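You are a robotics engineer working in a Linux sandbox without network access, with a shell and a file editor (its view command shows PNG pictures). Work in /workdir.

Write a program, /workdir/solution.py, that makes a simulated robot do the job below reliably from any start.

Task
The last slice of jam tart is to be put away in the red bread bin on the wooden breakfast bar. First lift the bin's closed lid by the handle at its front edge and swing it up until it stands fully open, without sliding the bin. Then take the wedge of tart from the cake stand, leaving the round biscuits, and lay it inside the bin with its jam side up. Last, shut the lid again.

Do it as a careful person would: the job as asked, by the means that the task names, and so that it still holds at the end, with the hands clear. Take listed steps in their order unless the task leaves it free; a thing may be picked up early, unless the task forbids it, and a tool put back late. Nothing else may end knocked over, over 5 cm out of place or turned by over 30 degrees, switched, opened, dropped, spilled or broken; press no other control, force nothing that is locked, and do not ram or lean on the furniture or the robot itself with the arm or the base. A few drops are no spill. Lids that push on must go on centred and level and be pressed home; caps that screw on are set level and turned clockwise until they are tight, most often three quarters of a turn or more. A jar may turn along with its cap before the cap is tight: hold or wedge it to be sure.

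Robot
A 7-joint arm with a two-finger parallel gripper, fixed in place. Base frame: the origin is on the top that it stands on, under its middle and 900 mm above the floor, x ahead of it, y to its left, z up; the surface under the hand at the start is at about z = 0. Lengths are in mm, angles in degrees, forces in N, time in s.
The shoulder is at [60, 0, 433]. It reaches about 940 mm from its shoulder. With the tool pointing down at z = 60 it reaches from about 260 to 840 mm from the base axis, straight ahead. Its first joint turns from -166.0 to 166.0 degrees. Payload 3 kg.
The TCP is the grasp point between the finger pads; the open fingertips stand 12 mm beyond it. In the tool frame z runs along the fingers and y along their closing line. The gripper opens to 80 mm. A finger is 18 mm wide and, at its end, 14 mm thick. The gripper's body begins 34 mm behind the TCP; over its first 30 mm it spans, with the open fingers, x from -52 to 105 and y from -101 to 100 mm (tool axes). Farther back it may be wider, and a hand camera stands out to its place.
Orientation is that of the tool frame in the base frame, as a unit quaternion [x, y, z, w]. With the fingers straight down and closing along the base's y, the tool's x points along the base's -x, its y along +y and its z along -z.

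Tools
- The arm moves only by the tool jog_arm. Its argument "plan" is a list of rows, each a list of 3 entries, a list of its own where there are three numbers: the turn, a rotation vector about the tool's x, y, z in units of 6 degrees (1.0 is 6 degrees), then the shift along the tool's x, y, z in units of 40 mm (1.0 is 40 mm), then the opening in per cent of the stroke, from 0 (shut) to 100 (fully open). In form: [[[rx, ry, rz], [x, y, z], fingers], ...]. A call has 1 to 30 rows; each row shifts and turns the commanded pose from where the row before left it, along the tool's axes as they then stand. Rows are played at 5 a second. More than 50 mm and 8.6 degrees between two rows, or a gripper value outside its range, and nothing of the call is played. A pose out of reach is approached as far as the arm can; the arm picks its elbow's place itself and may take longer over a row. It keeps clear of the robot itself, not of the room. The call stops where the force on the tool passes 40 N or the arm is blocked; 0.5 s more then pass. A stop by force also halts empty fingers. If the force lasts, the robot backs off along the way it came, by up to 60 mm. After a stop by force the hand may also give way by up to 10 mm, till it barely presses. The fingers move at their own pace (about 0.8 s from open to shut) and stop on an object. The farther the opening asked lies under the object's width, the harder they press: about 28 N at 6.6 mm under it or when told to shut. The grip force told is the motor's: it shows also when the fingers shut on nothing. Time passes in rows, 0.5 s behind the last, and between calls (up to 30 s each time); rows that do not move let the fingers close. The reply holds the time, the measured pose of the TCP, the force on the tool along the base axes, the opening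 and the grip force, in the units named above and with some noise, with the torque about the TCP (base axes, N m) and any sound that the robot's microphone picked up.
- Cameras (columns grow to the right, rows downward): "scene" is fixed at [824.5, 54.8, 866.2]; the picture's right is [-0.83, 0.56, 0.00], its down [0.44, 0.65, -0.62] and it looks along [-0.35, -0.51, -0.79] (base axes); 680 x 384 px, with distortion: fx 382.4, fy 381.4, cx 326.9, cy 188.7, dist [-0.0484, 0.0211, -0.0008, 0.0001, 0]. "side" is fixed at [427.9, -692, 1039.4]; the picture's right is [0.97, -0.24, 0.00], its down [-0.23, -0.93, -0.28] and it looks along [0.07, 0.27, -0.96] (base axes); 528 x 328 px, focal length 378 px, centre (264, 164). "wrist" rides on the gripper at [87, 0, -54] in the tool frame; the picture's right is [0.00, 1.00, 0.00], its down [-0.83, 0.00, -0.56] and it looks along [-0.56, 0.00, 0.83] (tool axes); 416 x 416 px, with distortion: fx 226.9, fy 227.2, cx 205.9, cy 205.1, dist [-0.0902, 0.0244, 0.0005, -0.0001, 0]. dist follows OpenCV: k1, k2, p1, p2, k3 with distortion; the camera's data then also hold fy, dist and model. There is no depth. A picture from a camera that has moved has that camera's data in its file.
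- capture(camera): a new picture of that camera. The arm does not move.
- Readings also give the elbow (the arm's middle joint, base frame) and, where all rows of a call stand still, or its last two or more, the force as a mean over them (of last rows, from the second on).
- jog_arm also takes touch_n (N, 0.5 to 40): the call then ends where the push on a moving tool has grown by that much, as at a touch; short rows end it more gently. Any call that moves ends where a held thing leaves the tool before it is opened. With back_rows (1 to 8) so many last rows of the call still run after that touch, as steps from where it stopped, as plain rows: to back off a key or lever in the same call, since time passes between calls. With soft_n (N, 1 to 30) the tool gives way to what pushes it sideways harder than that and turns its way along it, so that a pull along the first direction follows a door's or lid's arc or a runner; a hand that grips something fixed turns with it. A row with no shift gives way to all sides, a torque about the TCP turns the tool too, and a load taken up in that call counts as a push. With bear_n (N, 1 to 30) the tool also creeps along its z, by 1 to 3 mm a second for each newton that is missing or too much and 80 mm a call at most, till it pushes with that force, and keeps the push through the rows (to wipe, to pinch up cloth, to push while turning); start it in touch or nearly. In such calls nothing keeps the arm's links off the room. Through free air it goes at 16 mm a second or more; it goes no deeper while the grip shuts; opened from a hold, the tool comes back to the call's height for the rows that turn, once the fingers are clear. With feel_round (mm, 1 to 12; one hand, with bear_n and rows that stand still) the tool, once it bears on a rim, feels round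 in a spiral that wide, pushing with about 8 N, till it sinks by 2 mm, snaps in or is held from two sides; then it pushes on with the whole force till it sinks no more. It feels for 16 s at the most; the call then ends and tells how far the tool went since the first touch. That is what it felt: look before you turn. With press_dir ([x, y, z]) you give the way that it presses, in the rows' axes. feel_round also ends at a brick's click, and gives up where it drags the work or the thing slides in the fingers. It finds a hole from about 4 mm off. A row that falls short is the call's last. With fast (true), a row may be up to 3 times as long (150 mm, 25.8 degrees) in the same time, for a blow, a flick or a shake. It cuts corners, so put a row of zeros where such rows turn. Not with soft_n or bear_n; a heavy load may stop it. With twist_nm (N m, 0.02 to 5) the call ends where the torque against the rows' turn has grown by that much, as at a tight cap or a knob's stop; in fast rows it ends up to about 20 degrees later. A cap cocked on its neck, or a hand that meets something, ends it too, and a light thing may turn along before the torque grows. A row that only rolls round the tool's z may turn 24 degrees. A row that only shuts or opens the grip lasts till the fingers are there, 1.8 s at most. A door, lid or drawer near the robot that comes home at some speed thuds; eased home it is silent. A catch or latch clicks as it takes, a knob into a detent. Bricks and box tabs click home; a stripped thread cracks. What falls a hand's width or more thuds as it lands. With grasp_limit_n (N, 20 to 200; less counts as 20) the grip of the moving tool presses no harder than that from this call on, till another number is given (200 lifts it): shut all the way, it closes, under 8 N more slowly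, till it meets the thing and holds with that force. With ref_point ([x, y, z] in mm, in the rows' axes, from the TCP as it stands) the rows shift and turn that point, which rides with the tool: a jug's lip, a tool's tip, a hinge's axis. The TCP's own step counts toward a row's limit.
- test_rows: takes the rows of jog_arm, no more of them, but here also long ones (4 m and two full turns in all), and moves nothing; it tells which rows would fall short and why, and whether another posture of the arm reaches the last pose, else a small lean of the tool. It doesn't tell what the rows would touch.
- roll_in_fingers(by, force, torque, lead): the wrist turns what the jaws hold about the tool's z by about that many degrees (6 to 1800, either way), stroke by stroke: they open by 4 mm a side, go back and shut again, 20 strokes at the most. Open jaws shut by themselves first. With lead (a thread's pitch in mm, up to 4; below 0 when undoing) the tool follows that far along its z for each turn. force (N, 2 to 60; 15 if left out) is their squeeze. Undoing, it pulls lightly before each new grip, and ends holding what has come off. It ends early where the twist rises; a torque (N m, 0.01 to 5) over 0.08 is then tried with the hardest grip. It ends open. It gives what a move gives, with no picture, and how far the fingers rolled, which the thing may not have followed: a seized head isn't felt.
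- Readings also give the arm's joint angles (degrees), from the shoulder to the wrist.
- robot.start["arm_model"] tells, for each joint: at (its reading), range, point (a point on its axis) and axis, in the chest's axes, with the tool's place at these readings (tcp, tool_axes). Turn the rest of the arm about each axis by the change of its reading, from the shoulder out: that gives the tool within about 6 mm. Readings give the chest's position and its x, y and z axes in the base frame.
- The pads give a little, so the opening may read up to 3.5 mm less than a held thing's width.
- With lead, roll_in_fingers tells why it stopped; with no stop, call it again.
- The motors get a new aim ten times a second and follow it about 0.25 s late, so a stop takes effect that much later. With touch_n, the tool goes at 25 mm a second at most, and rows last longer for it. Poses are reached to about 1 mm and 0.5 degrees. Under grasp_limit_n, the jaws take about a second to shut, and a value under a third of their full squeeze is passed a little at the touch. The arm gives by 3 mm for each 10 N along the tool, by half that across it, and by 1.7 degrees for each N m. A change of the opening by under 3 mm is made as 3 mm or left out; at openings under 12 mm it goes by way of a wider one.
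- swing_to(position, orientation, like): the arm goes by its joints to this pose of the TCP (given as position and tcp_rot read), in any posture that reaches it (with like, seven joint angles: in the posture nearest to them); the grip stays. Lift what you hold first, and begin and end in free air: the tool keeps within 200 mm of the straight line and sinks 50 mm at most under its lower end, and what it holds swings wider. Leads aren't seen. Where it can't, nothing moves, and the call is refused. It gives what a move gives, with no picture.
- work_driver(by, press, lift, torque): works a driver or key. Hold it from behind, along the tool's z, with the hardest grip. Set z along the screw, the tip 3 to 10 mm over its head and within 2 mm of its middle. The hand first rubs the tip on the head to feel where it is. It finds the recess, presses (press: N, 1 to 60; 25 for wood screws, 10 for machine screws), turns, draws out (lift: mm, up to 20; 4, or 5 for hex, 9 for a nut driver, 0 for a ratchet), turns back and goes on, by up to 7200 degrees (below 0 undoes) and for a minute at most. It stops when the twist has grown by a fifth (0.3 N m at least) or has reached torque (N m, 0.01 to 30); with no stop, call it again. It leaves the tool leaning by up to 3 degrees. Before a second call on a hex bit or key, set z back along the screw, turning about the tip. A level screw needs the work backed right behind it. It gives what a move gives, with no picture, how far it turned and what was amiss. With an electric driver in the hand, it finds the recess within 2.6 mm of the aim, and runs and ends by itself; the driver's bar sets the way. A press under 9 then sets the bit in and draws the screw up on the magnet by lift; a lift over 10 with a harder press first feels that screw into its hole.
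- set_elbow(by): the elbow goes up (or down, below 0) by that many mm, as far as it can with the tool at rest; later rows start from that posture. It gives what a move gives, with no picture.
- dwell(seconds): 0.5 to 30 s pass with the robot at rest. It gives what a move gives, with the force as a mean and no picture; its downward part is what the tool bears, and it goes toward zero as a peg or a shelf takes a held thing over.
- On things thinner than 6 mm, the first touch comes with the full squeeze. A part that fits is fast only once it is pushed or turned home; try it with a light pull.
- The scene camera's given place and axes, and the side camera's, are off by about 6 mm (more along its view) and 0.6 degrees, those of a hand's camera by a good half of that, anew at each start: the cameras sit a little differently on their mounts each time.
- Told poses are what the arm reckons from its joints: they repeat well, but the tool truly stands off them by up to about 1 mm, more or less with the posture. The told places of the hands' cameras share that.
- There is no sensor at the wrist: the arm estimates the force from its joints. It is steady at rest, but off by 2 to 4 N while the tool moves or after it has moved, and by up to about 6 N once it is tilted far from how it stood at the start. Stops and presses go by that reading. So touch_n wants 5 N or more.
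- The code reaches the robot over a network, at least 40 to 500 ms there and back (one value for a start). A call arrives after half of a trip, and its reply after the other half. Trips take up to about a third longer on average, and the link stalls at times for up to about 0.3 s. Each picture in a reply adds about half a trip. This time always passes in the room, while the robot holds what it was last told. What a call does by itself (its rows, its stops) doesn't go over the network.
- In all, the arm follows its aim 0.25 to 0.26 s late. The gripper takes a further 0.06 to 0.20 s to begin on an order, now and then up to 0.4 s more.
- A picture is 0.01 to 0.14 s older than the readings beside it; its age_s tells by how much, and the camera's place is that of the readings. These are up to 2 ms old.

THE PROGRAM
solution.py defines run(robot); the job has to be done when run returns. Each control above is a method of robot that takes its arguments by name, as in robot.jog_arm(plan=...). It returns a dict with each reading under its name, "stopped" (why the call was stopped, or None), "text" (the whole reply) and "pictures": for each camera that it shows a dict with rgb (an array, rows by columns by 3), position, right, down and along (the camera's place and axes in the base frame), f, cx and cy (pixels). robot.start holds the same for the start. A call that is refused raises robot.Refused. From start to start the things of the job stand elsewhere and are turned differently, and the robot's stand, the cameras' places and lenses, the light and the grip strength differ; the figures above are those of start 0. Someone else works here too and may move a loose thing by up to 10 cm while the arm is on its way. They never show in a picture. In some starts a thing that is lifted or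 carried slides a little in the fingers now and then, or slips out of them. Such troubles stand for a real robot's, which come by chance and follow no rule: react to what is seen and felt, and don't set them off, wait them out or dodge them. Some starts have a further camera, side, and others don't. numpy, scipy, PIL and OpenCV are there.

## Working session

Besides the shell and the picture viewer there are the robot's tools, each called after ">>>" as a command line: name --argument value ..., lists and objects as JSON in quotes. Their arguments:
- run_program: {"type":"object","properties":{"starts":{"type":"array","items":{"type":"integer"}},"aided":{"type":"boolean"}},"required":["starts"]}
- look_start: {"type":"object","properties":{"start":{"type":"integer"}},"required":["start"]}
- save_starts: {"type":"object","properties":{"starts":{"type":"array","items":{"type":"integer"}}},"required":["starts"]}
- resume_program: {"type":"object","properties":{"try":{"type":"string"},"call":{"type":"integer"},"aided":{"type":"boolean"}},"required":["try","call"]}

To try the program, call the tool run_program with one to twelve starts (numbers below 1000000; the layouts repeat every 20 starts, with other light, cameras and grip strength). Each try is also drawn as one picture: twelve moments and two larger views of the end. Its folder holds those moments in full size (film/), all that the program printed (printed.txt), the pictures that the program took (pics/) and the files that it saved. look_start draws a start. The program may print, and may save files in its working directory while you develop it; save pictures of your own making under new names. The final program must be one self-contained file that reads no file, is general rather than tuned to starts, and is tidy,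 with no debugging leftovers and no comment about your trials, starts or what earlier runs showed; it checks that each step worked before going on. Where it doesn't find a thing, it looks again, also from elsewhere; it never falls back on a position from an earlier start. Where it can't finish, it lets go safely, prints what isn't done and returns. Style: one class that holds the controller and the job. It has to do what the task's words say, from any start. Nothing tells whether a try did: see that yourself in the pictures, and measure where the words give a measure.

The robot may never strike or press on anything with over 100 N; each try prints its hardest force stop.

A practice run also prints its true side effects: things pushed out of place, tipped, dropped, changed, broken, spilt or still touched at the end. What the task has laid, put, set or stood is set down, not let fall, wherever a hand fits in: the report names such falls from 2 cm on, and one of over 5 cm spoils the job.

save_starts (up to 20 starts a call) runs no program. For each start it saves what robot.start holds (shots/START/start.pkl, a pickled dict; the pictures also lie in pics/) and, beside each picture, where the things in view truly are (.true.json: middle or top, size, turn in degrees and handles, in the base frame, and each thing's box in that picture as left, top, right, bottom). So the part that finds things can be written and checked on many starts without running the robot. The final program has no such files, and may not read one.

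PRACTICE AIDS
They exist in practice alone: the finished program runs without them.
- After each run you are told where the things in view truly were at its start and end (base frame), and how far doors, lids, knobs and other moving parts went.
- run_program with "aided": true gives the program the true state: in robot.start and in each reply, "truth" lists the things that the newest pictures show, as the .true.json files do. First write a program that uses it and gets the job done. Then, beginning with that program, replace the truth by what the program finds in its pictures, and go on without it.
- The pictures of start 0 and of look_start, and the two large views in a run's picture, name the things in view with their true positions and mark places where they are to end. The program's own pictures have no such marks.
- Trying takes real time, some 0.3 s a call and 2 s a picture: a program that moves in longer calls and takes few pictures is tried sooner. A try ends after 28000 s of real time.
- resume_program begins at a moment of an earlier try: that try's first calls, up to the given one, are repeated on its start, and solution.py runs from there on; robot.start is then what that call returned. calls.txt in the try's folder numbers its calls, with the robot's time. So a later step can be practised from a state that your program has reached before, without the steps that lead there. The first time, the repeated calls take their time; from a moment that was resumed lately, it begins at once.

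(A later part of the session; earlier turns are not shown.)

```bash
cd /workdir && cat src/a_head.py src/a2_see.py
```

```text
"""Put the slice of jam tart away in the bread bin: open the lid, lay the tart in, shut the lid.

Lengths are in mm, forces in N; angles are in degrees except for joint vectors (radians).
"""
import itertools

import cv2
import numpy as np
from scipy import ndimage
from scipy.spatial import ConvexHull
from scipy.spatial.transform import Rotation

UP = np.array([0.0, 0.0, 1.0])

# The bin. Its own frame: origin under the middle of the hinge at z = 0, x out through the front,
# y along the hinge, z up. The lid's angle is 0 when shut.
BAR_Z = 20.0
HINGE_Z = 30.0
BIN_RADIUS = 175.5
BIN_BACK = -87.0
BIN_HALF = 190.0
BIN_INNER_HALF = 179.0
LID_RADIUS = 169.2
HANDLE_RADIUS = 205.5
HANDLE_ANGLE = 12.0
HANDLE_HALF = 55.0
LETTERS_ANGLE = 33.5
LID_OPEN = 78.0

# The cake stand and the tart. The tart's own frame: origin in the middle of its length on its
# underside, x from the tip to the crust, z up.
STAND_RADIUS = 150.0
GOLD_RING = 142.5
GREEN_RING = 96.0
STAND_Z = 100.0
TART_OUTLINE = np.array([[-54.0, 0, 0], [50, 28.5, 0], [54, 0, 0], [50, -28.5, 0]])
TART_TOP = 15.8
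BALANCE = 13.0              # the slice hangs level when it is pinched at this x
SQUASH = 2.0                # how far under its width the fingers shut on it
# Ways to grip it: (cost, flip, lean), see tart_grip.
TART_GRIPS = [(0, 1, 0), (0.3, 1, 12), (0.3, -1, 0), (0.8, -1, -12), (1.5, -1, 12), (1.5, 1, -12),
              (8, -1, 32), (8, 1, -32)]

# The gripper, in the tool frame; a finger's y counts from its pad's face.
PAD_HALF = 9.0
TIP_LENGTH = 12.0
HANDLE_OPENING = 24.0
PAD_EDGES = np.array([[(8.3, 3.5, 12), (8.3, 8.3, 12)], [(8.3, 9.3, 11), (8.3, 9.3, -2.4)],
                      [(6.8, 7.9, -3.4), (-6.8, 7.9, -3.4)], [(-8.3, 6.9, -3.4), (-8.3, 3, -3.4)]])
FINGER_PARTS = [np.array(list(itertools.product((-9, 9), (-0.5, 14), (-4, 12)))),
                np.array([(x, y, z) for x in (-10, 10) for y, z in ((7, -3), (17, -3), (9, -36), (34, -36), (34, -24))])]
PALM_EDGE = (18.0, 0, -34)
# Shifts of the hand's camera on its mount that are tried, in its own axes.
MOUNT_SHIFTS = np.array(list(itertools.product(range(-14, 15), range(-14, 15), range(-18, 19, 3))), float)
FAINT_EDGE = 0.02

# The arm as balls: (joints that carry it, joint point that it hangs from, offset at zero angles, radius).
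ARM_BALLS = [(3, 3, (0, 55, 0), 60), (4, 3, (0, -55, 0), 60), (4, 3, (-82, 0, 70), 60),
             (5, 4, (0, 0, -240), 58), (5, 4, (0, 40, -170), 52), (5, 4, (0, 80, -90), 40),
             (5, 4, (0, 80, 0), 52), (5, 4, (0, 20, 0), 52), (6, 4, (-44, 0, 0), 50),
             (6, 4, (-88, 0, -30), 47), (6, 4, (-88, 0, 0), 48), (6, 4, (-88, 0, 30), 47),
             (6, 4, (-88, 0, 55), 46), (6, 4, (-88, 0, 80), 46)]
# The hand as balls in the tool frame: x, y, z, radius.
HAND_BALLS = np.array(
    [(x, y, -42, 8) for x in (-13, 13) for y in np.linspace(-93, 93, 9)]
    + [(x, y, z, 8) for x in (-24, 24) for y in (-94, -47, 0, 47, 94) for z in (-66, -92)]
    + [(x, y, -135, 12) for x in (-26, 26) for y in (-88, 88)]
    + [(-40, 0, -57, 17), (-40, 0, -80, 17), (94, 0, -63, 22), (60, 0, -88, 10)], float)
CLUTTER_Z = 310.0           # things on the counter stay under this height
BAR_CLUTTER_Z = 200.0       # those on the bar, past the stand, under this one
LAMP_Z = 870.0              # lamps hang over this one
# The robot's own stand: the plate as a box, the camera pole as a place and a radius.
ROBOT_PLATE = np.array([[-205.0, -135, 0], [155, 220, 100]])
ROBOT_POLE = (np.array([-168.0, 165]), 30.0)


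# ---------------------------------------------------------------- poses

def turn(axis, degrees):
    return Rotation.from_rotvec(np.radians(degrees) * np.asarray(axis, float)).as_matrix()


def pose(position, axes=np.eye(3)):
    matrix = np.eye(4)
    matrix[:3, :3], matrix[:3, 3] = axes, position
    return matrix


def flat_pose(x, y, z, yaw):
    return pose((x, y, z), turn(UP, yaw))


def yaw_of(frame):
    return np.degrees(np.arctan2(frame[1, 0], frame[0, 0]))


def wrap(degrees):
    return (degrees + 180.0) % 360.0 - 180.0


def apply(frame, points):
    return np.asarray(points, float) @ frame[:3, :3].T + frame[:3, 3]


def local(frame, points):
    return (np.asarray(points, float) - frame[:3, 3]) @ frame[:3, :3]


def shifted(frame, by):
    return pose(frame[:3, 3] + by, frame[:3, :3])


def backed(frame, by):
    return shifted(frame, -by * frame[:3, 2])


def between(a, b, count):
    """`count` poses in even steps from a (left out) to b."""
    spin = Rotation.from_matrix(a[:3, :3].T @ b[:3, :3]).as_rotvec()
    shares = np.arange(1, count + 1)[:, None] / count
    steps = np.tile(np.eye(4), (count, 1, 1))
    steps[:, :3, :3] = a[:3, :3] @ Rotation.from_rotvec(shares * spin).as_matrix()
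    steps[:, :3, 3] = a[:3, 3] + shares * (b[:3, 3] - a[:3, 3])
    return list(steps)


def apart(a, b):
    """Distance and angle between two poses."""
    cosine = (np.trace(a[:3, :3].T @ b[:3, :3]) - 1) / 2
    return np.linalg.norm(a[:3, 3] - b[:3, 3]), np.degrees(np.arccos(np.clip(cosine, -1, 1)))


def handle_point(lid, along=0.0):
    angle = np.radians(HANDLE_ANGLE + lid)
    return np.array([HANDLE_RADIUS * np.cos(angle), along, HINGE_Z + HANDLE_RADIUS * np.sin(angle)])


def handle_grip(hold, lid):
    """The tool's pose on the handle, in the bin's frame. A hold is: the side that the camera is on,
    the tool's slope with the lid shut and open, its slant along the bar and its place on the bar."""
    side, slope_shut, slope_open, slant, along = hold
    slope = slope_shut + (slope_open - slope_shut) * lid / LID_OPEN
    level = np.array([[0, 0, -1], [side, 0, 0], [0, -side, 0]], float)
    axes = turn((0, -1, 0), slope) @ level @ turn((0, 1, 0), slant)
    return backed(pose(handle_point(lid, along), axes), 2.0)


def tart_grip(flip, lean, pinch):
    """The tool's pose on the tart, in the tart's frame, with the pads' edges at x = `pinch`. The camera
    is at the tip's end unless `flip` is -1; a positive lean points the fingers toward the crust."""
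    axes = turn((0, -1, 0), lean) @ np.diag([-flip, flip, -1.0])
    cos, sin = np.cos(np.radians(lean)), np.sin(np.radians(lean))
    height = 1.5 + TIP_LENGTH * cos + PAD_HALF * abs(sin)
    contact = 7.0 + abs(lean) / 8
    return pose((pinch - PAD_HALF / cos - (height - contact) * sin / cos, 0, height), axes)


def tart_width(x):
    return 35.5 + 0.536 * x


# ---------------------------------------------------------------- the arm's kinematics, for many postures at once

def arm_chain(model, chest):
    """The joints' points and axes and the tool's pose at zero angles, and the joints' ranges."""
    axes = np.array(model["axis"], float)
    given = dict(points=np.array(model["point"]) + chest, axes=axes / np.linalg.norm(axes, axis=1)[:, None],
                 tool=pose(np.array(model["tcp"]) + chest, np.array(model["tool_axes"]).T))
    tool, points, axes, _ = forward(given, -np.radians([model["at"]]))
    return dict(points=points[0], axes=axes[0], tool=tool[0], limits=np.radians(model["range"]).T)


def forward(chain, q):
    """Tool poses, joint points, joint axes and link motions for the postures q."""
    link = np.tile(np.eye(4), (len(q), 1, 1))
    links, points, axes = [link], [], []
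    for point, axis, angle in zip(chain["points"], chain["axes"], q.T):
        points.append(link[:, :3, :3] @ point + link[:, :3, 3])
        axes.append(link[:, :3, :3] @ axis)
        twist = np.zeros((4, 4))
        twist[:3, :3] = np.cross(np.eye(3), axis)
        twist[:3, 3] = np.cross(point, axis)
        angle = angle[:, None, None]
        link = link @ (np.eye(4) + np.sin(angle) * twist + (1 - np.cos(angle)) * (twist @ twist))
        links.append(link)
    return link @ chain["tool"], np.stack(points, 1), np.stack(axes, 1), links


def inverse(chain, q, goals, rounds):
    """Damped least-norm steps from q to the goals. Returns the postures and how far they miss."""
    lever = 300.0
    for left in range(rounds, -1, -1):
        tool, points, axes, _ = forward(chain, q)
        spin = Rotation.from_matrix(goals[:, :3, :3] @ tool[:, :3, :3].transpose(0, 2, 1)).as_rotvec()
        error = np.hstack([(goals[:, :3, 3] - tool[:, :3, 3]) / lever, spin])
        if not left:
            return q, lever * np.linalg.norm(error, axis=1)
        columns = np.concatenate([np.cross(axes, tool[:, None, :3, 3] - points) / lever, axes], axis=2)
        normal = columns.transpose(0, 2, 1) @ columns + 0.002 * np.eye(6)
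        step = (columns @ np.linalg.solve(normal, error[:, :, None]))[:, :, 0]
        step /= np.maximum(1.0, np.abs(step).max(axis=1, keepdims=True) / 0.5)
        q = np.clip(q + step, *chain["limits"])


def arm_balls(chain, links):
    centres = [links[carried][:, :3, :3] @ (chain["points"][joint] + offset) + links[carried][:, :3, 3]
               for carried, joint, offset, _ in ARM_BALLS]
    return np.stack(centres, 1), np.array([ball[3] for ball in ARM_BALLS], float)


def carried(frames, points):
    """Points that ride with each of the frames."""
    return np.einsum("...ij,mj->...mi", frames[..., :3, :3], points) + frames[..., None, :3, 3]


# ---------------------------------------------------------------- distances to the things around

def outside(*excess):
    """Signed distance to a solid, from the amounts by which a point lies beyond each of its bounds."""
    excess = np.stack(np.broadcast_arrays(*excess))
    return np.linalg.norm(np.maximum(excess, 0), axis=0) + np.minimum(excess.max(axis=0), 0)


def rod_distance(points, a, b):
    along = b - a
    share = np.clip(((points - a) * along).sum(-1) / (along * along).sum(-1), 0, 1)
    return np.linalg.norm(points - a - share[..., None] * along, axis=-1)


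def bin_distance(points, hollow):
    """Distance to the bin, in its frame: as a solid, or as walls with the lid and handle up."""
    x, y, height = points[..., 0], np.abs(points[..., 1]), points[..., 2] - HINGE_Z
    rim = np.hypot(np.maximum(x, 0), np.maximum(height, 0)) - BIN_RADIUS
    solid = outside(rim, BIN_BACK - x, y - BIN_HALF)
    if not hollow:
        return solid
    roof = outside(x - 38, y - BIN_HALF, BIN_BACK - x, 160 - height, height - BIN_RADIUS)
    handle = outside(np.abs(x) - 5, y - HANDLE_HALF - 5, 160 - height, height - HANDLE_RADIUS - 5)
    walls = np.maximum(solid, np.minimum(BIN_INNER_HALF - y, x - BIN_BACK - 10))
    return np.minimum(walls, np.minimum(roof, handle))


def stand_distance(points, stand, top):
    return outside(np.linalg.norm(points[..., :2] - stand[:2], axis=-1) - STAND_RADIUS, points[..., 2] - top)


def robot_distance(points, chain):
    """Distance to the robot's plate, pole and column."""
    low, high = ROBOT_PLATE
    shoulder = chain["points"][0]
    plate = outside(*np.moveaxis(np.maximum(low - points, points - high), -1, 0))
    pole = np.linalg.norm(points[..., :2] - ROBOT_POLE[0], axis=-1) - ROBOT_POLE[1]
    girth = np.interp(points[..., 2], (100, 240, 340, 400), (100, 70, 75, 125))
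    column = rod_distance(points, shoulder * (1, 1, 0), shoulder - 60 * UP) - girth
    return np.minimum(plate, np.minimum(pole, column))


def shortfall(room, wanted):
    """A cost that is 0 with the wanted room and grows steeply as the room runs out."""
    lack = np.clip(1 - room / wanted, 0, None)
    return 10 * lack ** 2 + 1000 * (room < 0.1 * wanted)


# ---------------------------------------------------------------- pictures

def view_of(picture):
    """A picture without its distortion, with the camera's lens and given pose."""
    lens = np.array([[picture["f"], 0, picture["cx"]], [0, picture.get("fy", picture["f"]), picture["cy"]], [0, 0, 1]])
    rgb = cv2.undistort(np.asarray(picture["rgb"], np.float32), lens, np.array(picture.get("dist", [0] * 5), float))
    axes = Rotation.from_matrix(np.array([picture[name] for name in ("right", "down", "along")]).T).as_matrix()
    red, green, blue = np.moveaxis(cv2.GaussianBlur(rgb, (0, 0), 0.6), -1, 0)
    return dict(lens=lens, eye=pose(picture["position"], axes), clear=np.ones(red.shape, np.uint8),
                light=(red + green + blue) / 765,
                red=(red - 2 * green + blue) / (red + 60),
                pastry=(np.minimum(green, red) - blue) / (green + 40))


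def pixels(view, points):
    """Where points in the camera's axes show."""
    return (points @ view["lens"][:2].T) / np.maximum(points[..., 2:], 1e-3)


def rays(view, spots):
    return np.concatenate([spots, np.ones_like(spots[..., :1])], axis=-1) @ np.linalg.inv(view["lens"]).T


def sample(image, spots):
    """The image's values at the spots; 0 outside it."""
    return ndimage.map_coordinates(image, [spots[..., 1], spots[..., 0]], order=1)


def nudge(six):
    """A pose from a shift and a rotation vector in degrees."""
    return pose(six[:3], Rotation.from_rotvec(six[3:], degrees=True).as_matrix())


def along_edges(edges, spacing):
    """Points along straight edges, short of their ends, and the edges' directions there."""
    starts, ends = edges[:, 0], edges[:, 1]
    lengths = np.linalg.norm(ends - starts, axis=1)
    counts = np.ceil(lengths / spacing).astype(int)
    which = np.repeat(np.arange(len(starts)), counts)
    shares = (np.concatenate([np.arange(count) for count in counts]) + 0.5) / counts[which]
    return starts[which] + shares[:, None] * (ends - starts)[which], ((ends - starts) / lengths[:, None])[which]


def across(view, seen, points, directions):
    """Where edge points of a thing at the pose `seen` show, and the unit steps to the edges' left."""
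    spots = pixels(view, apply(seen, points))
    ahead = pixels(view, apply(seen, points + 0.1 * directions)) - spots
    return spots, ahead[:, ::-1] * (1, -1) / (np.linalg.norm(ahead, axis=1, keepdims=True) + 1e-12)


def find_edges(image, spots, normals, reach):
    """Looks along each normal for the image's steepest rise. Returns how far off and how steep it is."""
    steps = np.arange(-reach - 1, reach + 1.01, 0.5)
    lines = spots[:, None] + steps[:, None] * normals[:, None]
    aside = normals[:, None, ::-1] * (1, -1)
    profile = np.mean([sample(image, lines + shift * aside) for shift in (-1, 0, 1)], axis=0)
    rise = (profile[:, 4:] - profile[:, :-4]) / 2
    peaks = rise[:, 1:-1] * (rise[:, 1:-1] >= np.maximum(rise[:, :-2], rise[:, 2:]))
    best = np.argmax(peaks * (1 - 0.4 * (steps[3:-3] / reach) ** 2), axis=1)
    before, peak, after = np.take_along_axis(rise, best[:, None] + (0, 1, 2), axis=1).T
    refined = np.clip(0.25 * (after - before) / np.maximum(2 * peak - before - after, 1e-6), -0.25, 0.25)
    return steps[3:-3][best] + refined, peaks[np.arange(len(best)), best]


def fit_edges(views, channel, edges, seen, spread, reaches):
    """Fits a thing's edges to the views. `seen(values, view)` is its pose in the camera's axes, and
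    `edges(view, pose)` gives its edge points and directions, with the channel higher on their left.
    The values start from 0 and are expected within `spread`.
    Returns the values and the share of the edge points that were found where they then lie."""
    values, share = np.zeros(len(spread)), 0.0
    for reach in reaches:
        found = []
        for view in views:
            points, directions = edges(view, seen(values, view))
            spots, normals = across(view, seen(values, view), points, directions)
            off, steep = find_edges(view[channel], spots, normals, reach)
            found.append((view, points, normals, spots + off[:, None] * normals, steep))

        def misses(trial):
            return np.concatenate([((pixels(view, apply(seen(trial, view), points)) - spots) * normals).sum(-1)
                                   for view, points, normals, spots, _ in found])

        steep = np.concatenate([entry[-1] for entry in found])
        if len(steep) < 20:
            return values, 0.0
        trust = np.clip(steep / FAINT_EDGE - 0.5, 0, 1)
        slopes = np.stack([misses(values + step) - misses(values) for step in 0.01 * np.diag(spread)], 1) / 0.01
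        for width in np.geomspace(reach, max(reach / 5, 0.6), 5):
            miss = misses(values)
            weighted = slopes.T * trust / (1 + (miss / width) ** 2) ** 2
            values = values - spread * np.linalg.solve(weighted @ slopes + np.eye(len(spread)),
                                                       weighted @ miss + values / spread)
        share = np.mean((np.abs(misses(values)) < 0.6 * reach) & (steep > FAINT_EDGE))
    return values, share


# ---------------------------------------------------------------- models made of convex solids

def solid(points, shade):
    """A convex solid that shows with `shade` (1 or 0) in the channel that its thing is fitted in."""
    points = np.asarray(points, float)
    hull = ConvexHull(points)
    own, other = np.repeat(hull.equations, 3, axis=0), hull.equations[hull.neighbors.ravel()]
    ends = hull.simplices[:, [[1, 2], [0, 2], [0, 1]]].reshape(-1, 2)
    return dict(planes=np.unique(hull.equations.round(6), axis=0), edges=points[ends], own=own, other=other,
                shade=shade)


def prism(profile, axis, low, high, shade):
    return solid([np.insert(np.array(point, float), axis, level) for point in profile for level in (low, high)], shade)


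def cast(model, eye, ways):
    """How many times its way each ray goes till it meets the model, and the shade there (0 if it misses)."""
    nearest, shade = np.full(len(ways), np.inf), np.zeros(len(ways))
    for part in model:
        rate = ways @ part["planes"][:, :3].T
        reach = -(part["planes"] @ np.append(eye, 1)) / np.where(rate == 0, 1e-9, rate)
        enter, leave = np.where(rate < 0, reach, 0).max(axis=1), np.where(rate < 0, np.inf, reach).min(axis=1)
        hit = (enter < leave) & (enter < nearest)
        nearest[hit], shade[hit] = enter[hit], part["shade"]
    return nearest, shade


def shades(model, view, seen, spots):
    return cast(model, local(seen, (0, 0, 0)), rays(view, spots) @ seen[:3, :3])[1]


def outline(model, spacing, view, seen):
    """Points on the model's edges where its shade changes in the view, with the higher shade to their left."""
    eye = local(seen, (0, 0, 0))
    edges = np.vstack([part["edges"][(part["own"] @ np.append(eye, 1) > 0) & (part["other"] @ np.append(eye, 1) <= 0)]
                       for part in model])
    points, directions = along_edges(edges, spacing)
    spots, normals = across(view, seen, points, directions)
    keep = (sample(view["clear"], spots) > 0) & (cast(model, eye, points - eye)[0] > 0.99)
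    points, directions, spots, normals = points[keep], directions[keep], spots[keep], normals[keep]
    near, far = [shades(model, view, seen, spots + gap * normals) - shades(model, view, seen, spots - gap * normals)
                 for gap in (0.1, 1.5)]
    keep = (near != 0) & (near == far)
    return points[keep], (directions * near[:, None])[keep]


def fit_model(views, channel, models, spacing, guess, spread, reaches):
    """The pose near the guess at which the model for each view fits best, and the share of its edges found."""
    model_in = {id(view): model for view, model in zip(views, models)}
    values, share = fit_edges(views, channel, lambda view, seen: outline(model_in[id(view)], spacing, view, seen),
                              lambda values, view: np.linalg.inv(view["eye"]) @ guess @ nudge(values),
                              np.array(spread, float), reaches)
    return guess @ nudge(values), share


def ground_plan(view, channel, centre, half, cell):
    """A channel redrawn from above on the level of `centre`: the map (NaN where unseen) and its cells' places."""
    steps = np.arange(-half, half + cell / 2, cell)
    places = centre + np.stack([*np.meshgrid(steps, steps), np.zeros((len(steps), len(steps)))], axis=-1)
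    spots = pixels(view, local(view["eye"], places))
    return np.where(sample(view["clear"], spots) > 0, sample(view[channel], spots), np.nan), places


def on_level(view, spot, z):
    """The place at height z that shows at a spot."""
    way = view["eye"][:3, :3] @ rays(view, np.asarray(spot, float))
    return view["eye"][:3, 3] + way * (z - view["eye"][2, 3]) / min(way[2], -1e-3)


# ---------------------------------------------------------------- the hand in its own camera

def pad_edges(gap):
    """Points and directions on the borders of both dark pads, in the tool frame."""
    edges = PAD_EDGES + (0, gap / 2, 0)
    return along_edges(np.vstack([edges, edges[:, ::-1] * (1, -1, 1)]), 1.2)


def mask_hand(view, seen, gap):
    """Marks what the hand, at the pose `seen` in the camera's axes, hides in the view."""
    for part, side in itertools.product(FINGER_PARTS, (1, -1)):
        corners = pixels(view, apply(seen, (part + (0, gap / 2, 0)) * (1, side, 1)))
        cv2.fillConvexPoly(view["clear"], cv2.convexHull(corners.round().astype(np.int32)), 0)
    view["clear"][int(pixels(view, apply(seen, PALM_EDGE))[1]):] = 0
    view["clear"] = cv2.erode(view["clear"], np.ones((5, 5)), borderValue=0)


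# ---------------------------------------------------------------- finding the bin

def arc(radius, first, last, count):
    angles = np.radians(np.linspace(first, last, count))
    return list(zip(radius * np.cos(angles), HINGE_Z + radius * np.sin(angles)))


def bin_model(lid):
    """The bin's red sheets and black side walls. The shiny handle only hides what is behind it."""
    back, top = BIN_BACK + 0.6, HINGE_Z + BIN_RADIUS
    wall = arc(BIN_RADIUS, 0, 90, 13) + [(BIN_BACK, top), (BIN_BACK, BAR_Z), (BIN_RADIUS, BAR_Z)]
    sheets = [itertools.product((back, LID_RADIUS - 2), (BAR_Z + 1, HINGE_Z)),
              itertools.product((back, back + 4), (HINGE_Z, top - 2.3)),
              itertools.product((back, 0), (top - 5, top - 2.3)),
              arc(LID_RADIUS, lid - 1.5, 90, 3 + int((90 - lid) / 7)) + arc(LID_RADIUS - 3, lid - 1.5, 90, 2)]
    middle = HANDLE_ANGLE + lid
    handle = arc(LID_RADIUS, middle - 2.5, middle + 2.5, 2) + arc(HANDLE_RADIUS + 7, middle - 2, middle + 2, 2)
    return ([prism(wall, 1, side * BIN_INNER_HALF, side * BIN_HALF, 0) for side in (1, -1)]
            + [prism(sheet, 1, -BIN_INNER_HALF, BIN_INNER_HALF, 1) for sheet in sheets]
            + [prism(handle, 1, -HANDLE_HALF - 3, HANDLE_HALF + 3, np.nan)])


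def upright(frame, z):
    return flat_pose(frame[0, 3], frame[1, 3], z, yaw_of(frame))


def red_patches(view):
    """The red patches of about the bin's size within the arm's reach, each as a mask and a place."""
    for darkest in (0.22, 0.1):
        red = ((view["red"] > 0.25) & (view["light"] > darkest)).astype(np.uint8)
        _, labels, stats, middles = cv2.connectedComponentsWithStats(
            cv2.morphologyEx(red, cv2.MORPH_CLOSE, np.ones((5, 5))))
        for label in 1 + np.argsort(-stats[1:, cv2.CC_STAT_AREA])[:3]:
            middle = on_level(view, middles[label], 140.0)
            size = np.sqrt(stats[label, cv2.CC_STAT_AREA]) * local(view["eye"], middle)[2] / view["lens"][0, 0]
            if 150 < size < 500 and np.hypot(*middle[:2]) < 1200:
                yield (labels == label).astype(np.float32), middle


def spot_bin(view, lid):
    """Looks anywhere in a view for the bin, with its front to the robot. Returns (share of edges found, pose)."""
    model, best = bin_model(lid), (0.0, None)
    for mask, middle in red_patches(view):
        patch = dict(view, red=cv2.GaussianBlur(mask, (0, 0), 1.5))
        for yaw in np.degrees(np.arctan2(-middle[1], -middle[0])) + np.arange(-60, 61, 20):
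            guess = flat_pose(*middle[:2], 0, yaw) @ pose((-60, 0, 0))
            guess, _ = fit_model([patch], "red", [model], 20, guess, (80, 80, 0.1, 0.01, 0.01, 20), (40, 30, 20, 10))
            guess, share = fit_model([view], "red", [model], 12, guess, (20, 20, 4, 0.3, 0.3, 5), (6, 4, 2))
            if share > best[0] and local(guess, (0, 0, 0))[0] > BIN_RADIUS:
                best = (share, upright(guess, 0))
        if best[0] > 0.9:
            break
    return best


def lid_angle(view, frame, expected):
    """The lid's angle, from where its handle and lettering break the red; None if they don't show."""
    angles = np.arange(-3, LID_OPEN + 3.1, 0.5)

    def dip(radius, angle, clear_of, along):
        turns = np.radians(angles[:, None] + angle + clear_of * np.array([-1, -0.4, -0.2, 0, 0.2, 0.4, 1]))[..., None]
        points = np.broadcast_arrays(radius * np.cos(turns), along, HINGE_Z + radius * np.sin(turns))
        spots = pixels(view, local(view["eye"], apply(frame, np.stack(points, axis=-1))))
        red, clear = sample(view["red"], spots), sample(view["clear"], spots).min(axis=1)
        return np.clip(((np.minimum(red[:, 0], red[:, -1]) - red[:, 1:-1].mean(axis=1)) * clear).mean(axis=1), 0, None)

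    def mark(radius, angle, clear_of, half):
        beside = np.outer((1, -1), np.linspace(half + 20, half + 45, 10)).ravel()
        return dip(radius, angle, clear_of, np.linspace(-half, half, 40)) - dip(radius, angle, clear_of, beside)

    score = (mark(HANDLE_RADIUS, HANDLE_ANGLE, 3.0, 42)
             + mark(LID_RADIUS, LETTERS_ANGLE, 6.0, 29) * (angles + LETTERS_ANGLE < 85))
    score[np.abs(angles - expected) < 5] *= 1.5
    return float(np.clip(angles[score.argmax()], 0, LID_OPEN)) if score.max() > 0.12 else None


# ---------------------------------------------------------------- finding the stand and the tart

def spot_stand(view, centre, half):
    """Looks around `centre` for the white plate with a green and a gold ring.
    Returns (share of the rings found, its middle)."""
    cell = 3.0
    colour, places = ground_plan(view, "pastry", np.array([*centre[:2], STAND_Z]), half + STAND_RADIUS, cell)
    margin, score = int(STAND_RADIUS / cell), 0.0
    size = len(colour) - 2 * margin
    for angle in np.radians(np.arange(0, 360, 10)):
        offsets = np.outer([GREEN_RING - 9, GREEN_RING, GREEN_RING + 9, GOLD_RING - 12, GOLD_RING],
                           (np.sin(angle), np.cos(angle)))
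        inner, green, outer, brim, gold = [colour[row:row + size, column:column + size]
                                           for row, column in margin + np.round(offsets / cell).astype(int)]
        rings = np.minimum((green - np.maximum(inner, outer)) / 0.05, (gold - np.maximum(brim, outer)) / 0.1)
        score = score + np.clip(np.nan_to_num(rings), 0, 1) / 36
    row, column = np.unravel_index(score.argmax(), score.shape)
    return score[row, column], places[margin + row, margin + column]


def tart_model():
    """The slice's pastry (base, lattice and crust) and its jam."""
    def rod(a, b, profile):
        side = np.cross(np.append(np.subtract(b, a), 0), UP)
        return solid([np.append(end, z) + sign * width / 2 * side / np.linalg.norm(side)
                      for end in (a, b) for width, z in profile for sign in (1, -1)], 1)

    base = [(x, y, z) for inset, z in ((0, 0), (0, 13.6), (2.3, 15.3))
            for x, y in ((inset - 52.6, 2.7 - inset / 2), (44.5 - inset, 29 - inset), (53.1 - inset, 3.2),
                         (44.5 - inset, inset - 29), (inset - 52.6, inset / 2 - 2.7))]
    strip, crust = ((7.4, TART_TOP), (8.1, 16.1), (4.6, 20.3)), ((8, 10), (13.9, 15.7), (6.9, 21.5))
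    return [solid(base, 1), prism([(-50.6, 1), (36.1, 20.9), (36.1, -21.1)], 2, 15.3, TART_TOP, 0),
            rod((-34.9, 4.9), (39.1, 19.5), strip), rod((-4.9, -9.5), (10.8, 13.1), strip),
            rod((44.7, -23.7), (49.2, 4.6), crust), rod((49.2, 3), (41.4, 25.5), crust)]


TART_MODEL = tart_model()


def tart_guesses(view, z, half):
    """The likeliest poses of a tart that lies jam up at about height z in the view."""
    cell = 2.0
    centre = on_level(view, view["lens"][:2, 2], z + TART_TOP)
    colour, places = ground_plan(view, "pastry", centre, half, cell)
    if not np.isfinite(colour).any():
        return []
    colour = np.nan_to_num(colour, nan=np.nanmedian(colour)).astype(np.float32)
    steps = np.arange(-68, 68.1, cell)
    grid = np.stack([*np.meshgrid(steps, steps), np.full((len(steps), len(steps)), TART_TOP)], axis=-1)
    reach, pastry = [image.reshape(grid.shape[:2])
                     for image in cast(TART_MODEL, 1e4 * UP, grid.reshape(-1, 3) - 1e4 * UP)]
    body = np.isfinite(reach)
    jam, margin = body & (pastry == 0), ndimage.binary_dilation(body, iterations=3) & ~body
    pattern = (pastry / pastry.sum() - 0.7 * jam / jam.sum() - 0.3 * margin / margin.sum()).astype(np.float32)
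    yaws = np.arange(0, 360, 7.5)
    scores = np.stack([cv2.filter2D(colour, -1, ndimage.rotate(pattern, -yaw, reshape=False, order=1)) for yaw in yaws])
    peaks = np.argwhere(scores == ndimage.maximum_filter(scores, (5, 9, 9), mode=("wrap", "nearest", "nearest")))
    peaks = peaks[np.argsort(-scores[tuple(peaks.T)])[:4]]
    return [flat_pose(*places[row, column, :2], z, yaws[k]) for k, row, column in peaks]


def fit_tart(view, guess, spread):
    """The tart's pose near a guess, and the share of its edges that were found."""
    closeness = max(1.0, 0.7 * view["lens"][0, 0] / apart(view["eye"], guess)[0])
    return fit_model([view], "pastry", [TART_MODEL], 2.5, guess, spread, closeness * np.array([8, 5, 3, 2]))


def tart_colours(view, frame, step):
    """The colours, every `step` pixels, where a tart at that pose would show its pastry and its jam."""
    spots = step * np.argwhere(view["clear"][::step, ::step])[:, ::-1].astype(float)
    ways = rays(view, spots) @ view["eye"][:3, :3].T @ frame[:3, :3]
    reach, shade = cast(TART_MODEL, local(frame, view["eye"][:3, 3]), ways)
    colour = sample(view["pastry"], spots)
    return colour[shade == 1], colour[np.isfinite(reach) & (shade == 0)]
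```

```bash
cd /workdir && cat src/b_ctl.py src/c_plan.py
```

```text
class TartJob:
    """The robot's controller and the job."""

    def __init__(self, robot):
        self.robot = robot
        self.chain = arm_chain(robot.start["arm_model"], np.array(robot.start["chest position"]))
        self.note(robot.start)
        self.opening = 80.0
        self.cameras = list(robot.start["pictures"])
        self.camera = np.linalg.inv(self.tool) @ view_of(robot.start["pictures"]["wrist"])["eye"]
        self.mount = np.eye(4)      # from the hand camera's given pose to its true one
        self.pad_views, self.pad_scores = [], 0.0
        self.bin, self.bin_views, self.lid = None, [], 0.0
        self.stand = None
        self.tart = None
        self.crust_level = None     # the colour that parts the tart's pastry from its jam
        self.ground = BAR_Z

    # ------------------------------------------------------------ moving

    def note(self, reply):
        """Takes in the readings of a reply."""
        self.tool = pose(reply["position"], Rotation.from_quat(reply["tcp_rot"]).as_matrix())
        self.aim = self.tool
        self.q = np.radians(reply["joint angles"])
        self.gap, self.squeeze = reply["finger_gap"], reply["finger_force"]
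        self.force = np.array(reply.get("mean force", reply["ft_force"]), float)
        self.stopped = reply.get("stopped")

    def row(self, a, b):
        move = np.linalg.inv(a) @ b
        spin = Rotation.from_matrix(move[:3, :3]).as_rotvec(degrees=True)
        return [(spin / 6).tolist(), (move[:3, 3] / 40).tolist(), float(np.clip(self.opening / 0.8, 0, 100))]

    def glide(self, goals, step=30.0, spin=6.0, held=False, **how):
        """Moves the tool through the poses by rows of at most `step` and `spin`. False if it was stopped.
        While the hand is `held` by something, the rows go on from the last aim, not from the reading."""
        poses = [self.aim if held else self.tool]
        for goal in goals:
            distance, angle = apart(poses[-1], goal)
            poses += between(poses[-1], goal, int(np.ceil(max(distance / step, angle / spin, 1e-6))))
        if "touch_n" in how and not held:
            poses += poses[-1:] * 2     # such a call returns at once, so let the arm catch up in it
        for first in range(1, len(poses), 30):
            part = [self.aim if held else self.tool] + poses[first:first + 30]
            self.note(self.robot.jog_arm(plan=[self.row(a, b) for a, b in zip(part, part[1:])], **how))
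            if self.stopped:
                return False
            self.aim = part[-1]
        distance, angle = apart(self.tool, poses[-1])
        return distance < 12 and angle < 4

    def remaining(self, goals):
        """The goals that still lie ahead after a stop on the way through them."""
        nearest = int(np.argmin([apart(self.tool, goal)[0] for goal in goals]))
        if nearest + 1 < len(goals):
            nearest += apart(self.tool, goals[nearest + 1])[0] <= apart(goals[nearest], goals[nearest + 1])[0]
        return goals[nearest:]

    def feel(self, goals, step, touch, held=False):
        """Moves gently through the poses. A touch is tried again; False if the tool then gets no farther."""
        for attempt in range(6):
            before = self.tool
            if self.glide(goals, step=step, held=held, touch_n=touch):
                return True
            if apart(self.tool, goals[-1])[0] < 0.7:
                return True
            if attempt and apart(self.tool, before)[0] < 2.5:
                break
            goals = self.remaining(goals)
        return False

    def fingers(self, opening):
        """Opens or shuts the fingers with the arm at rest."""
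        aim, self.opening = self.aim, opening
        self.note(self.robot.jog_arm(plan=[self.row(aim, aim)]))
        if not self.stopped:
            self.aim = aim

    def wait(self, seconds):
        aim = self.aim
        self.note(self.robot.dwell(seconds=seconds))
        self.aim = aim

    def swing(self, goal):
        """Goes by the joints to a posture. False if there is no clear way or the arm didn't get there."""
        marks = self.transit(goal, hollow=self.lid > LID_OPEN - 5)
        if marks is None:
            return False
        for a, b in zip(marks, marks[1:]):
            for q in np.linspace(a, b, 1 + int(np.ceil(np.abs(b - a).max() / np.radians(50))))[1:]:
                tool = forward(self.chain, q[None])[0][0]
                try:
                    self.note(self.robot.swing_to(position=tool[:3, 3].tolist(), like=np.degrees(q).tolist(),
                                                  orientation=Rotation.from_matrix(tool[:3, :3]).as_quat().tolist()))
                except self.robot.Refused:
                    return False
                if self.stopped:
                    return False
        return True

    def in_reach(self, goals):
        """Asks the robot whether it can take the tool through these poses from where it is."""
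        poses = [self.tool] + list(goals)
        reply = self.robot.test_rows(plan=[self.row(a, b) for a, b in zip(poses, poses[1:])])
        return "every row is in reach" in reply["text"]

    def take_up(self, options, hollow=False):
        """Goes to the start of the best option that the arm can follow to its end, and returns its choice."""
        tried = []
        for choice, postures in self.rank(options, hollow):
            if any(np.abs(postures[0] - q).max() < 0.3 for q in tried):
                continue
            tried.append(postures[0])
            path = forward(self.chain, postures)[0]
            if self.swing(postures[0]) and (len(path) == 1 or self.in_reach(path[1:])):
                return choice
            if len(tried) == 6:
                break
        return None

    # ------------------------------------------------------------ planning

    def room(self, points, hollow):
        """Distance from each point to the nearest thing. Unknown things are under CLUTTER_Z or over LAMP_Z."""
        rooms = [robot_distance(points, self.chain), LAMP_Z - points[..., 2]]
        if self.bin is None:
            rooms.append(points[..., 2] - CLUTTER_Z)
        else:
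            at_bin = local(self.bin, points)
            rooms += [bin_distance(at_bin, hollow),
                      points[..., 2] - np.interp(at_bin[..., 0], (340, 560), (self.ground, CLUTTER_Z))]
            if self.stand is not None:
                beyond = np.abs(at_bin[..., 1]) - abs(local(self.bin, self.stand)[1]) - STAND_RADIUS
                rooms.append(points[..., 2] - np.interp(beyond, (0, 80), (self.ground, BAR_CLUTTER_Z)))
        if self.stand is not None:
            rooms.append(stand_distance(points, self.stand, STAND_Z + 22))
        return np.min(rooms, axis=0)

    def hand_room(self, tools, hollow):
        return (self.room(carried(tools, HAND_BALLS[:, :3]), hollow) - HAND_BALLS[:, 3]).min(-1)

    def posture_cost(self, q, hollow):
        """Cost of each posture for the arm's nearness to things, to itself and to its joints' stops."""
        tool, points, _, links = forward(self.chain, q)
        centres, radii = arm_balls(self.chain, links)
        room = (self.room(centres, hollow) - radii).min(-1)
        to_upper_arm = rod_distance(carried(tool, HAND_BALLS[:, :3]), points[:, :1], points[:, 2:3]).min(-1) - 80
        low, high = np.degrees(self.chain["limits"])
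        low[3], high[5] = 28.0, 140.0       # short of the stretched elbow and of the folded wrist
        play = np.minimum(np.degrees(q) - low, high - np.degrees(q)).min(-1)
        return shortfall(np.minimum(room, to_upper_arm), 35.0) + shortfall(play, 20.0)

    def seeds(self, goals):
        """Postures to start the search for each goal from: the present one and five swings of the elbow."""
        wrist = goals[:, :3, 3] - 207 * goals[:, :3, 2] - self.chain["points"][0]
        bearing = np.arctan2(wrist[:, 1], wrist[:, 0])
        seeds = [np.tile(self.q, (len(goals), 1))]
        for swing in (0, -35, 35, -75, 75):
            q = np.tile(np.radians([swing, 20, -swing, 110, 0, 50, 0]), (len(goals), 1))
            q[:, 0] += bearing
            roll = forward(self.chain, q)[0][:, :3, :3].transpose(0, 2, 1) @ goals[:, :3, :3]
            roll = np.arctan2(roll[:, 1, 0] - roll[:, 0, 1], roll[:, 0, 0] + roll[:, 1, 1])
            middle = self.chain["limits"][:, 6].mean()
            q[:, 6] = middle + np.radians(wrap(np.degrees(roll - middle)))
            seeds.append(np.clip(q, *self.chain["limits"]))
        return np.stack(seeds, 1)

    def rank(self, options, hollow=False, from_here=False):
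        """Sorts options, each (choice, cost, tool path), by how well the arm can follow their paths.
        Returns the feasible ones as (choice, postures along the path), best first."""
        if not options:
            return []
        paths = np.array([option[2] for option in options])
        cost = np.array([option[1] for option in options]) + shortfall(self.hand_room(paths, hollow).min(-1), 14.0)
        which = np.argsort(cost)[:400]
        seeds = self.seeds(paths[which, 0])[:, :1 if from_here else None]
        which = np.repeat(which, seeds.shape[1])
        q, miss = inverse(self.chain, seeds.reshape(-1, 7), paths[which, 0], 20)
        cost = cost[which] + 0.25 * np.abs(q - self.q).sum(-1) + 1000 * (miss > 1)
        postures, worst = q[:, None], self.posture_cost(q, hollow)
        for step in range(1, paths.shape[1]):
            alive = cost + worst < 1000
            which, cost, worst, postures = which[alive], cost[alive], worst[alive], postures[alive]
            if not len(which):
                return []
            q, miss = inverse(self.chain, postures[:, -1], paths[which, step], 4)
            leap = np.clip(np.abs(q - postures[:, -1]).max(-1) - 0.45, 0, None)
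            worst = np.maximum(worst, self.posture_cost(q, hollow) + 20 * leap + 1000 * (miss > 1.5))
            postures = np.concatenate([postures, q[:, None]], axis=1)
        cost += worst
        return [(options[which[i]][0], postures[i]) for i in np.argsort(cost) if cost[i] < 1000]

    def lid_options(self, start, end):
        """Ways to hold the handle while the lid goes from one angle to another."""
        options = []
        for hold in itertools.product((1, -1), (44, 49, 54), (48, 56, 68, 82), (0, -12, 12, -24, 24, -36, 36),
                                      (0, -25, 25)):
            _, slope_shut, slope_open, slant, along = hold
            arc = [self.bin @ handle_grip(hold, lid) for lid in np.linspace(start, end, 7)]
            path = [backed(arc[0], 130), backed(arc[0], 60)] + arc + [backed(arc[-1], 45), backed(arc[-1], 90)]
            cost = (slant / 20) ** 2 + abs(along) / 50 + abs(slope_open - slope_shut) / 60
            options.append((hold, cost, path))
        return options

    def carry_path(self, tart, grip, route):
        """The tool's way with the tart from where it lies to the bin's floor. A route is: how far the
        tart is turned, how deep in the bin it is laid, and how far out and how high it passes the bin's side."""
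        spin, depth, out, height = route
        start = local(self.bin, tart[:3, 3])
        lifted = start + 20 * UP
        mouth = np.array([min(out, depth + 50), 0, 56])
        if abs(start[1]) > BIN_INNER_HALF:
            side = np.sign(start[1]) * (BIN_HALF + 25)
            corners = [(out, side, height), (0.75 * out + 30, 0.25 * side, 1.35 * height - 90)]
        else:
            corners = np.linspace((*start[:2], max(lifted[2], 56)), mouth, 3)[:2]
        marks = np.array([start, lifted, *corners, mouth, (depth, 0, HINGE_Z + 14), (depth, 0, HINGE_Z)])
        counts = (1, 5, 4, 3, 2, 1)
        points = np.vstack([marks[:1]] + [np.linspace(a, b, n + 1)[1:] for a, b, n in zip(marks, marks[1:], counts)])
        shares = np.clip((np.arange(len(points)) - 1) / 10, 0, 1)
        return [flat_pose(*point, yaw_of(tart) + share * spin) @ grip
                for point, share in zip(apply(self.bin, points), shares)]

    def carry_options(self, tart, pinch):
        """Ways to take the tart, pinched at that x, and to lay it in the bin."""
        grips = [(cost, tart_grip(flip, lean, pinch)) for cost, flip, lean in TART_GRIPS]
        options = []
        for heading, depth, (out, height) in itertools.product(
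                (0, 30, -30, 60, -60, 120, -120, 150, -150, 180), (45, 65, 85, 105),
                ((245, 120), (195, 160), (145, 195))):
            route = (wrap(yaw_of(self.bin) + heading - yaw_of(tart)), depth, out, height)
            way = np.array(self.carry_path(tart, np.eye(4), route))
            body = carried(way[2:], TART_OUTLINE)
            at_bin = local(self.bin, body)
            room = min(bin_distance(at_bin, True).min(), LID_RADIUS - 15 - at_bin[-1, :, 0].max())
            if self.stand is not None:
                room = min(room, stand_distance(body, self.stand, STAND_Z + 8).min())
            cost = shortfall(room, 12.0) + abs(route[0]) / 150 + depth / 25 + height / 50
            for grip_cost, grip in grips if cost < 1000 else ():
                path = list(way @ grip)
                path = [shifted(path[0], 90 * UP)] + path + self.way_out(path)
                options.append(((grip, route), cost + grip_cost, path))
        return options

    @staticmethod
    def way_out(path):
        """The open hand's way back from the end of a carry, over the tart."""
        return [shifted(path[-1], 20 * UP), shifted(path[-4], 10 * UP), shifted(path[-7], 15 * UP)]

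    def view_options(self, target, distance, facing=None):
        """Poses from which the hand's camera sees the target above the fingers, best along `facing`."""
        options = []
        for yaw, tilt, reach in itertools.product(range(0, 360, 30), (-20, 0, 15, 30), (1.0, 0.85, 1.2)):
            axes = turn(UP, yaw) @ turn((0, -1, 0), tilt) @ np.diag([-1.0, 1, -1])
            sight = axes @ (-0.34, 0, 0.94)
            tool = pose(target - reach * distance * sight - axes @ self.camera[:3, 3], axes)
            cost = 5 * abs(reach - 1) + 4 * np.linalg.norm(sight - (-UP if facing is None else facing))
            options.append((tool, cost + shortfall(self.hand_room(tool, False), 80.0), [tool]))
        return options

    def transit(self, goal, hollow):
        """Postures that lead to the goal posture, clear of everything, or None."""
        ends = np.array([self.q, goal])
        vias = [ends]
        for rise in (70, 150, 260):
            tools = forward(self.chain, vias[-1])[0]
            spoke = (tools[:, :3, 3] - self.chain["points"][0]) * (1, 1, 0)
            tools[:, :3, 3] += 0.25 * spoke * (480 / np.linalg.norm(spoke, axis=1, keepdims=True) - 1) * (rise > 70)
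            tools[:, 2, 3] = forward(self.chain, ends)[0][:, 2, 3] + rise
            vias.append(inverse(self.chain, vias[-1], tools, 8)[0])
        best, best_cost = None, 1000.0
        for up, down in itertools.product(range(4), repeat=2):
            marks = [via[0] for via in vias[:up + 1]] + [via[1] for via in vias[down::-1]]
            q = np.vstack([np.linspace(a, b, 3 + int(np.abs(b - a).max() / 0.06)) for a, b in zip(marks, marks[1:])])
            tools = forward(self.chain, q)[0]
            tips = self.room(carried(tools, np.array([[0, -47.0, 3], [0, 47, 3]])), hollow).min(-1) - 12
            room = np.minimum(self.hand_room(tools, hollow), tips)
            off_ends = np.linalg.norm(tools[:, None, :3, 3] - tools[[0, -1], :3, 3], axis=-1).min(-1)
            wanted = np.minimum(max(min(room[0], room[-1]), 1.0) + 0.3 * off_ends, 60.0)
            cost = (shortfall(room, wanted) + self.posture_cost(q, hollow))[1:-1].max() + 0.6 * (up + down)
            if cost < best_cost:
                best, best_cost = marks, cost
        return best
```

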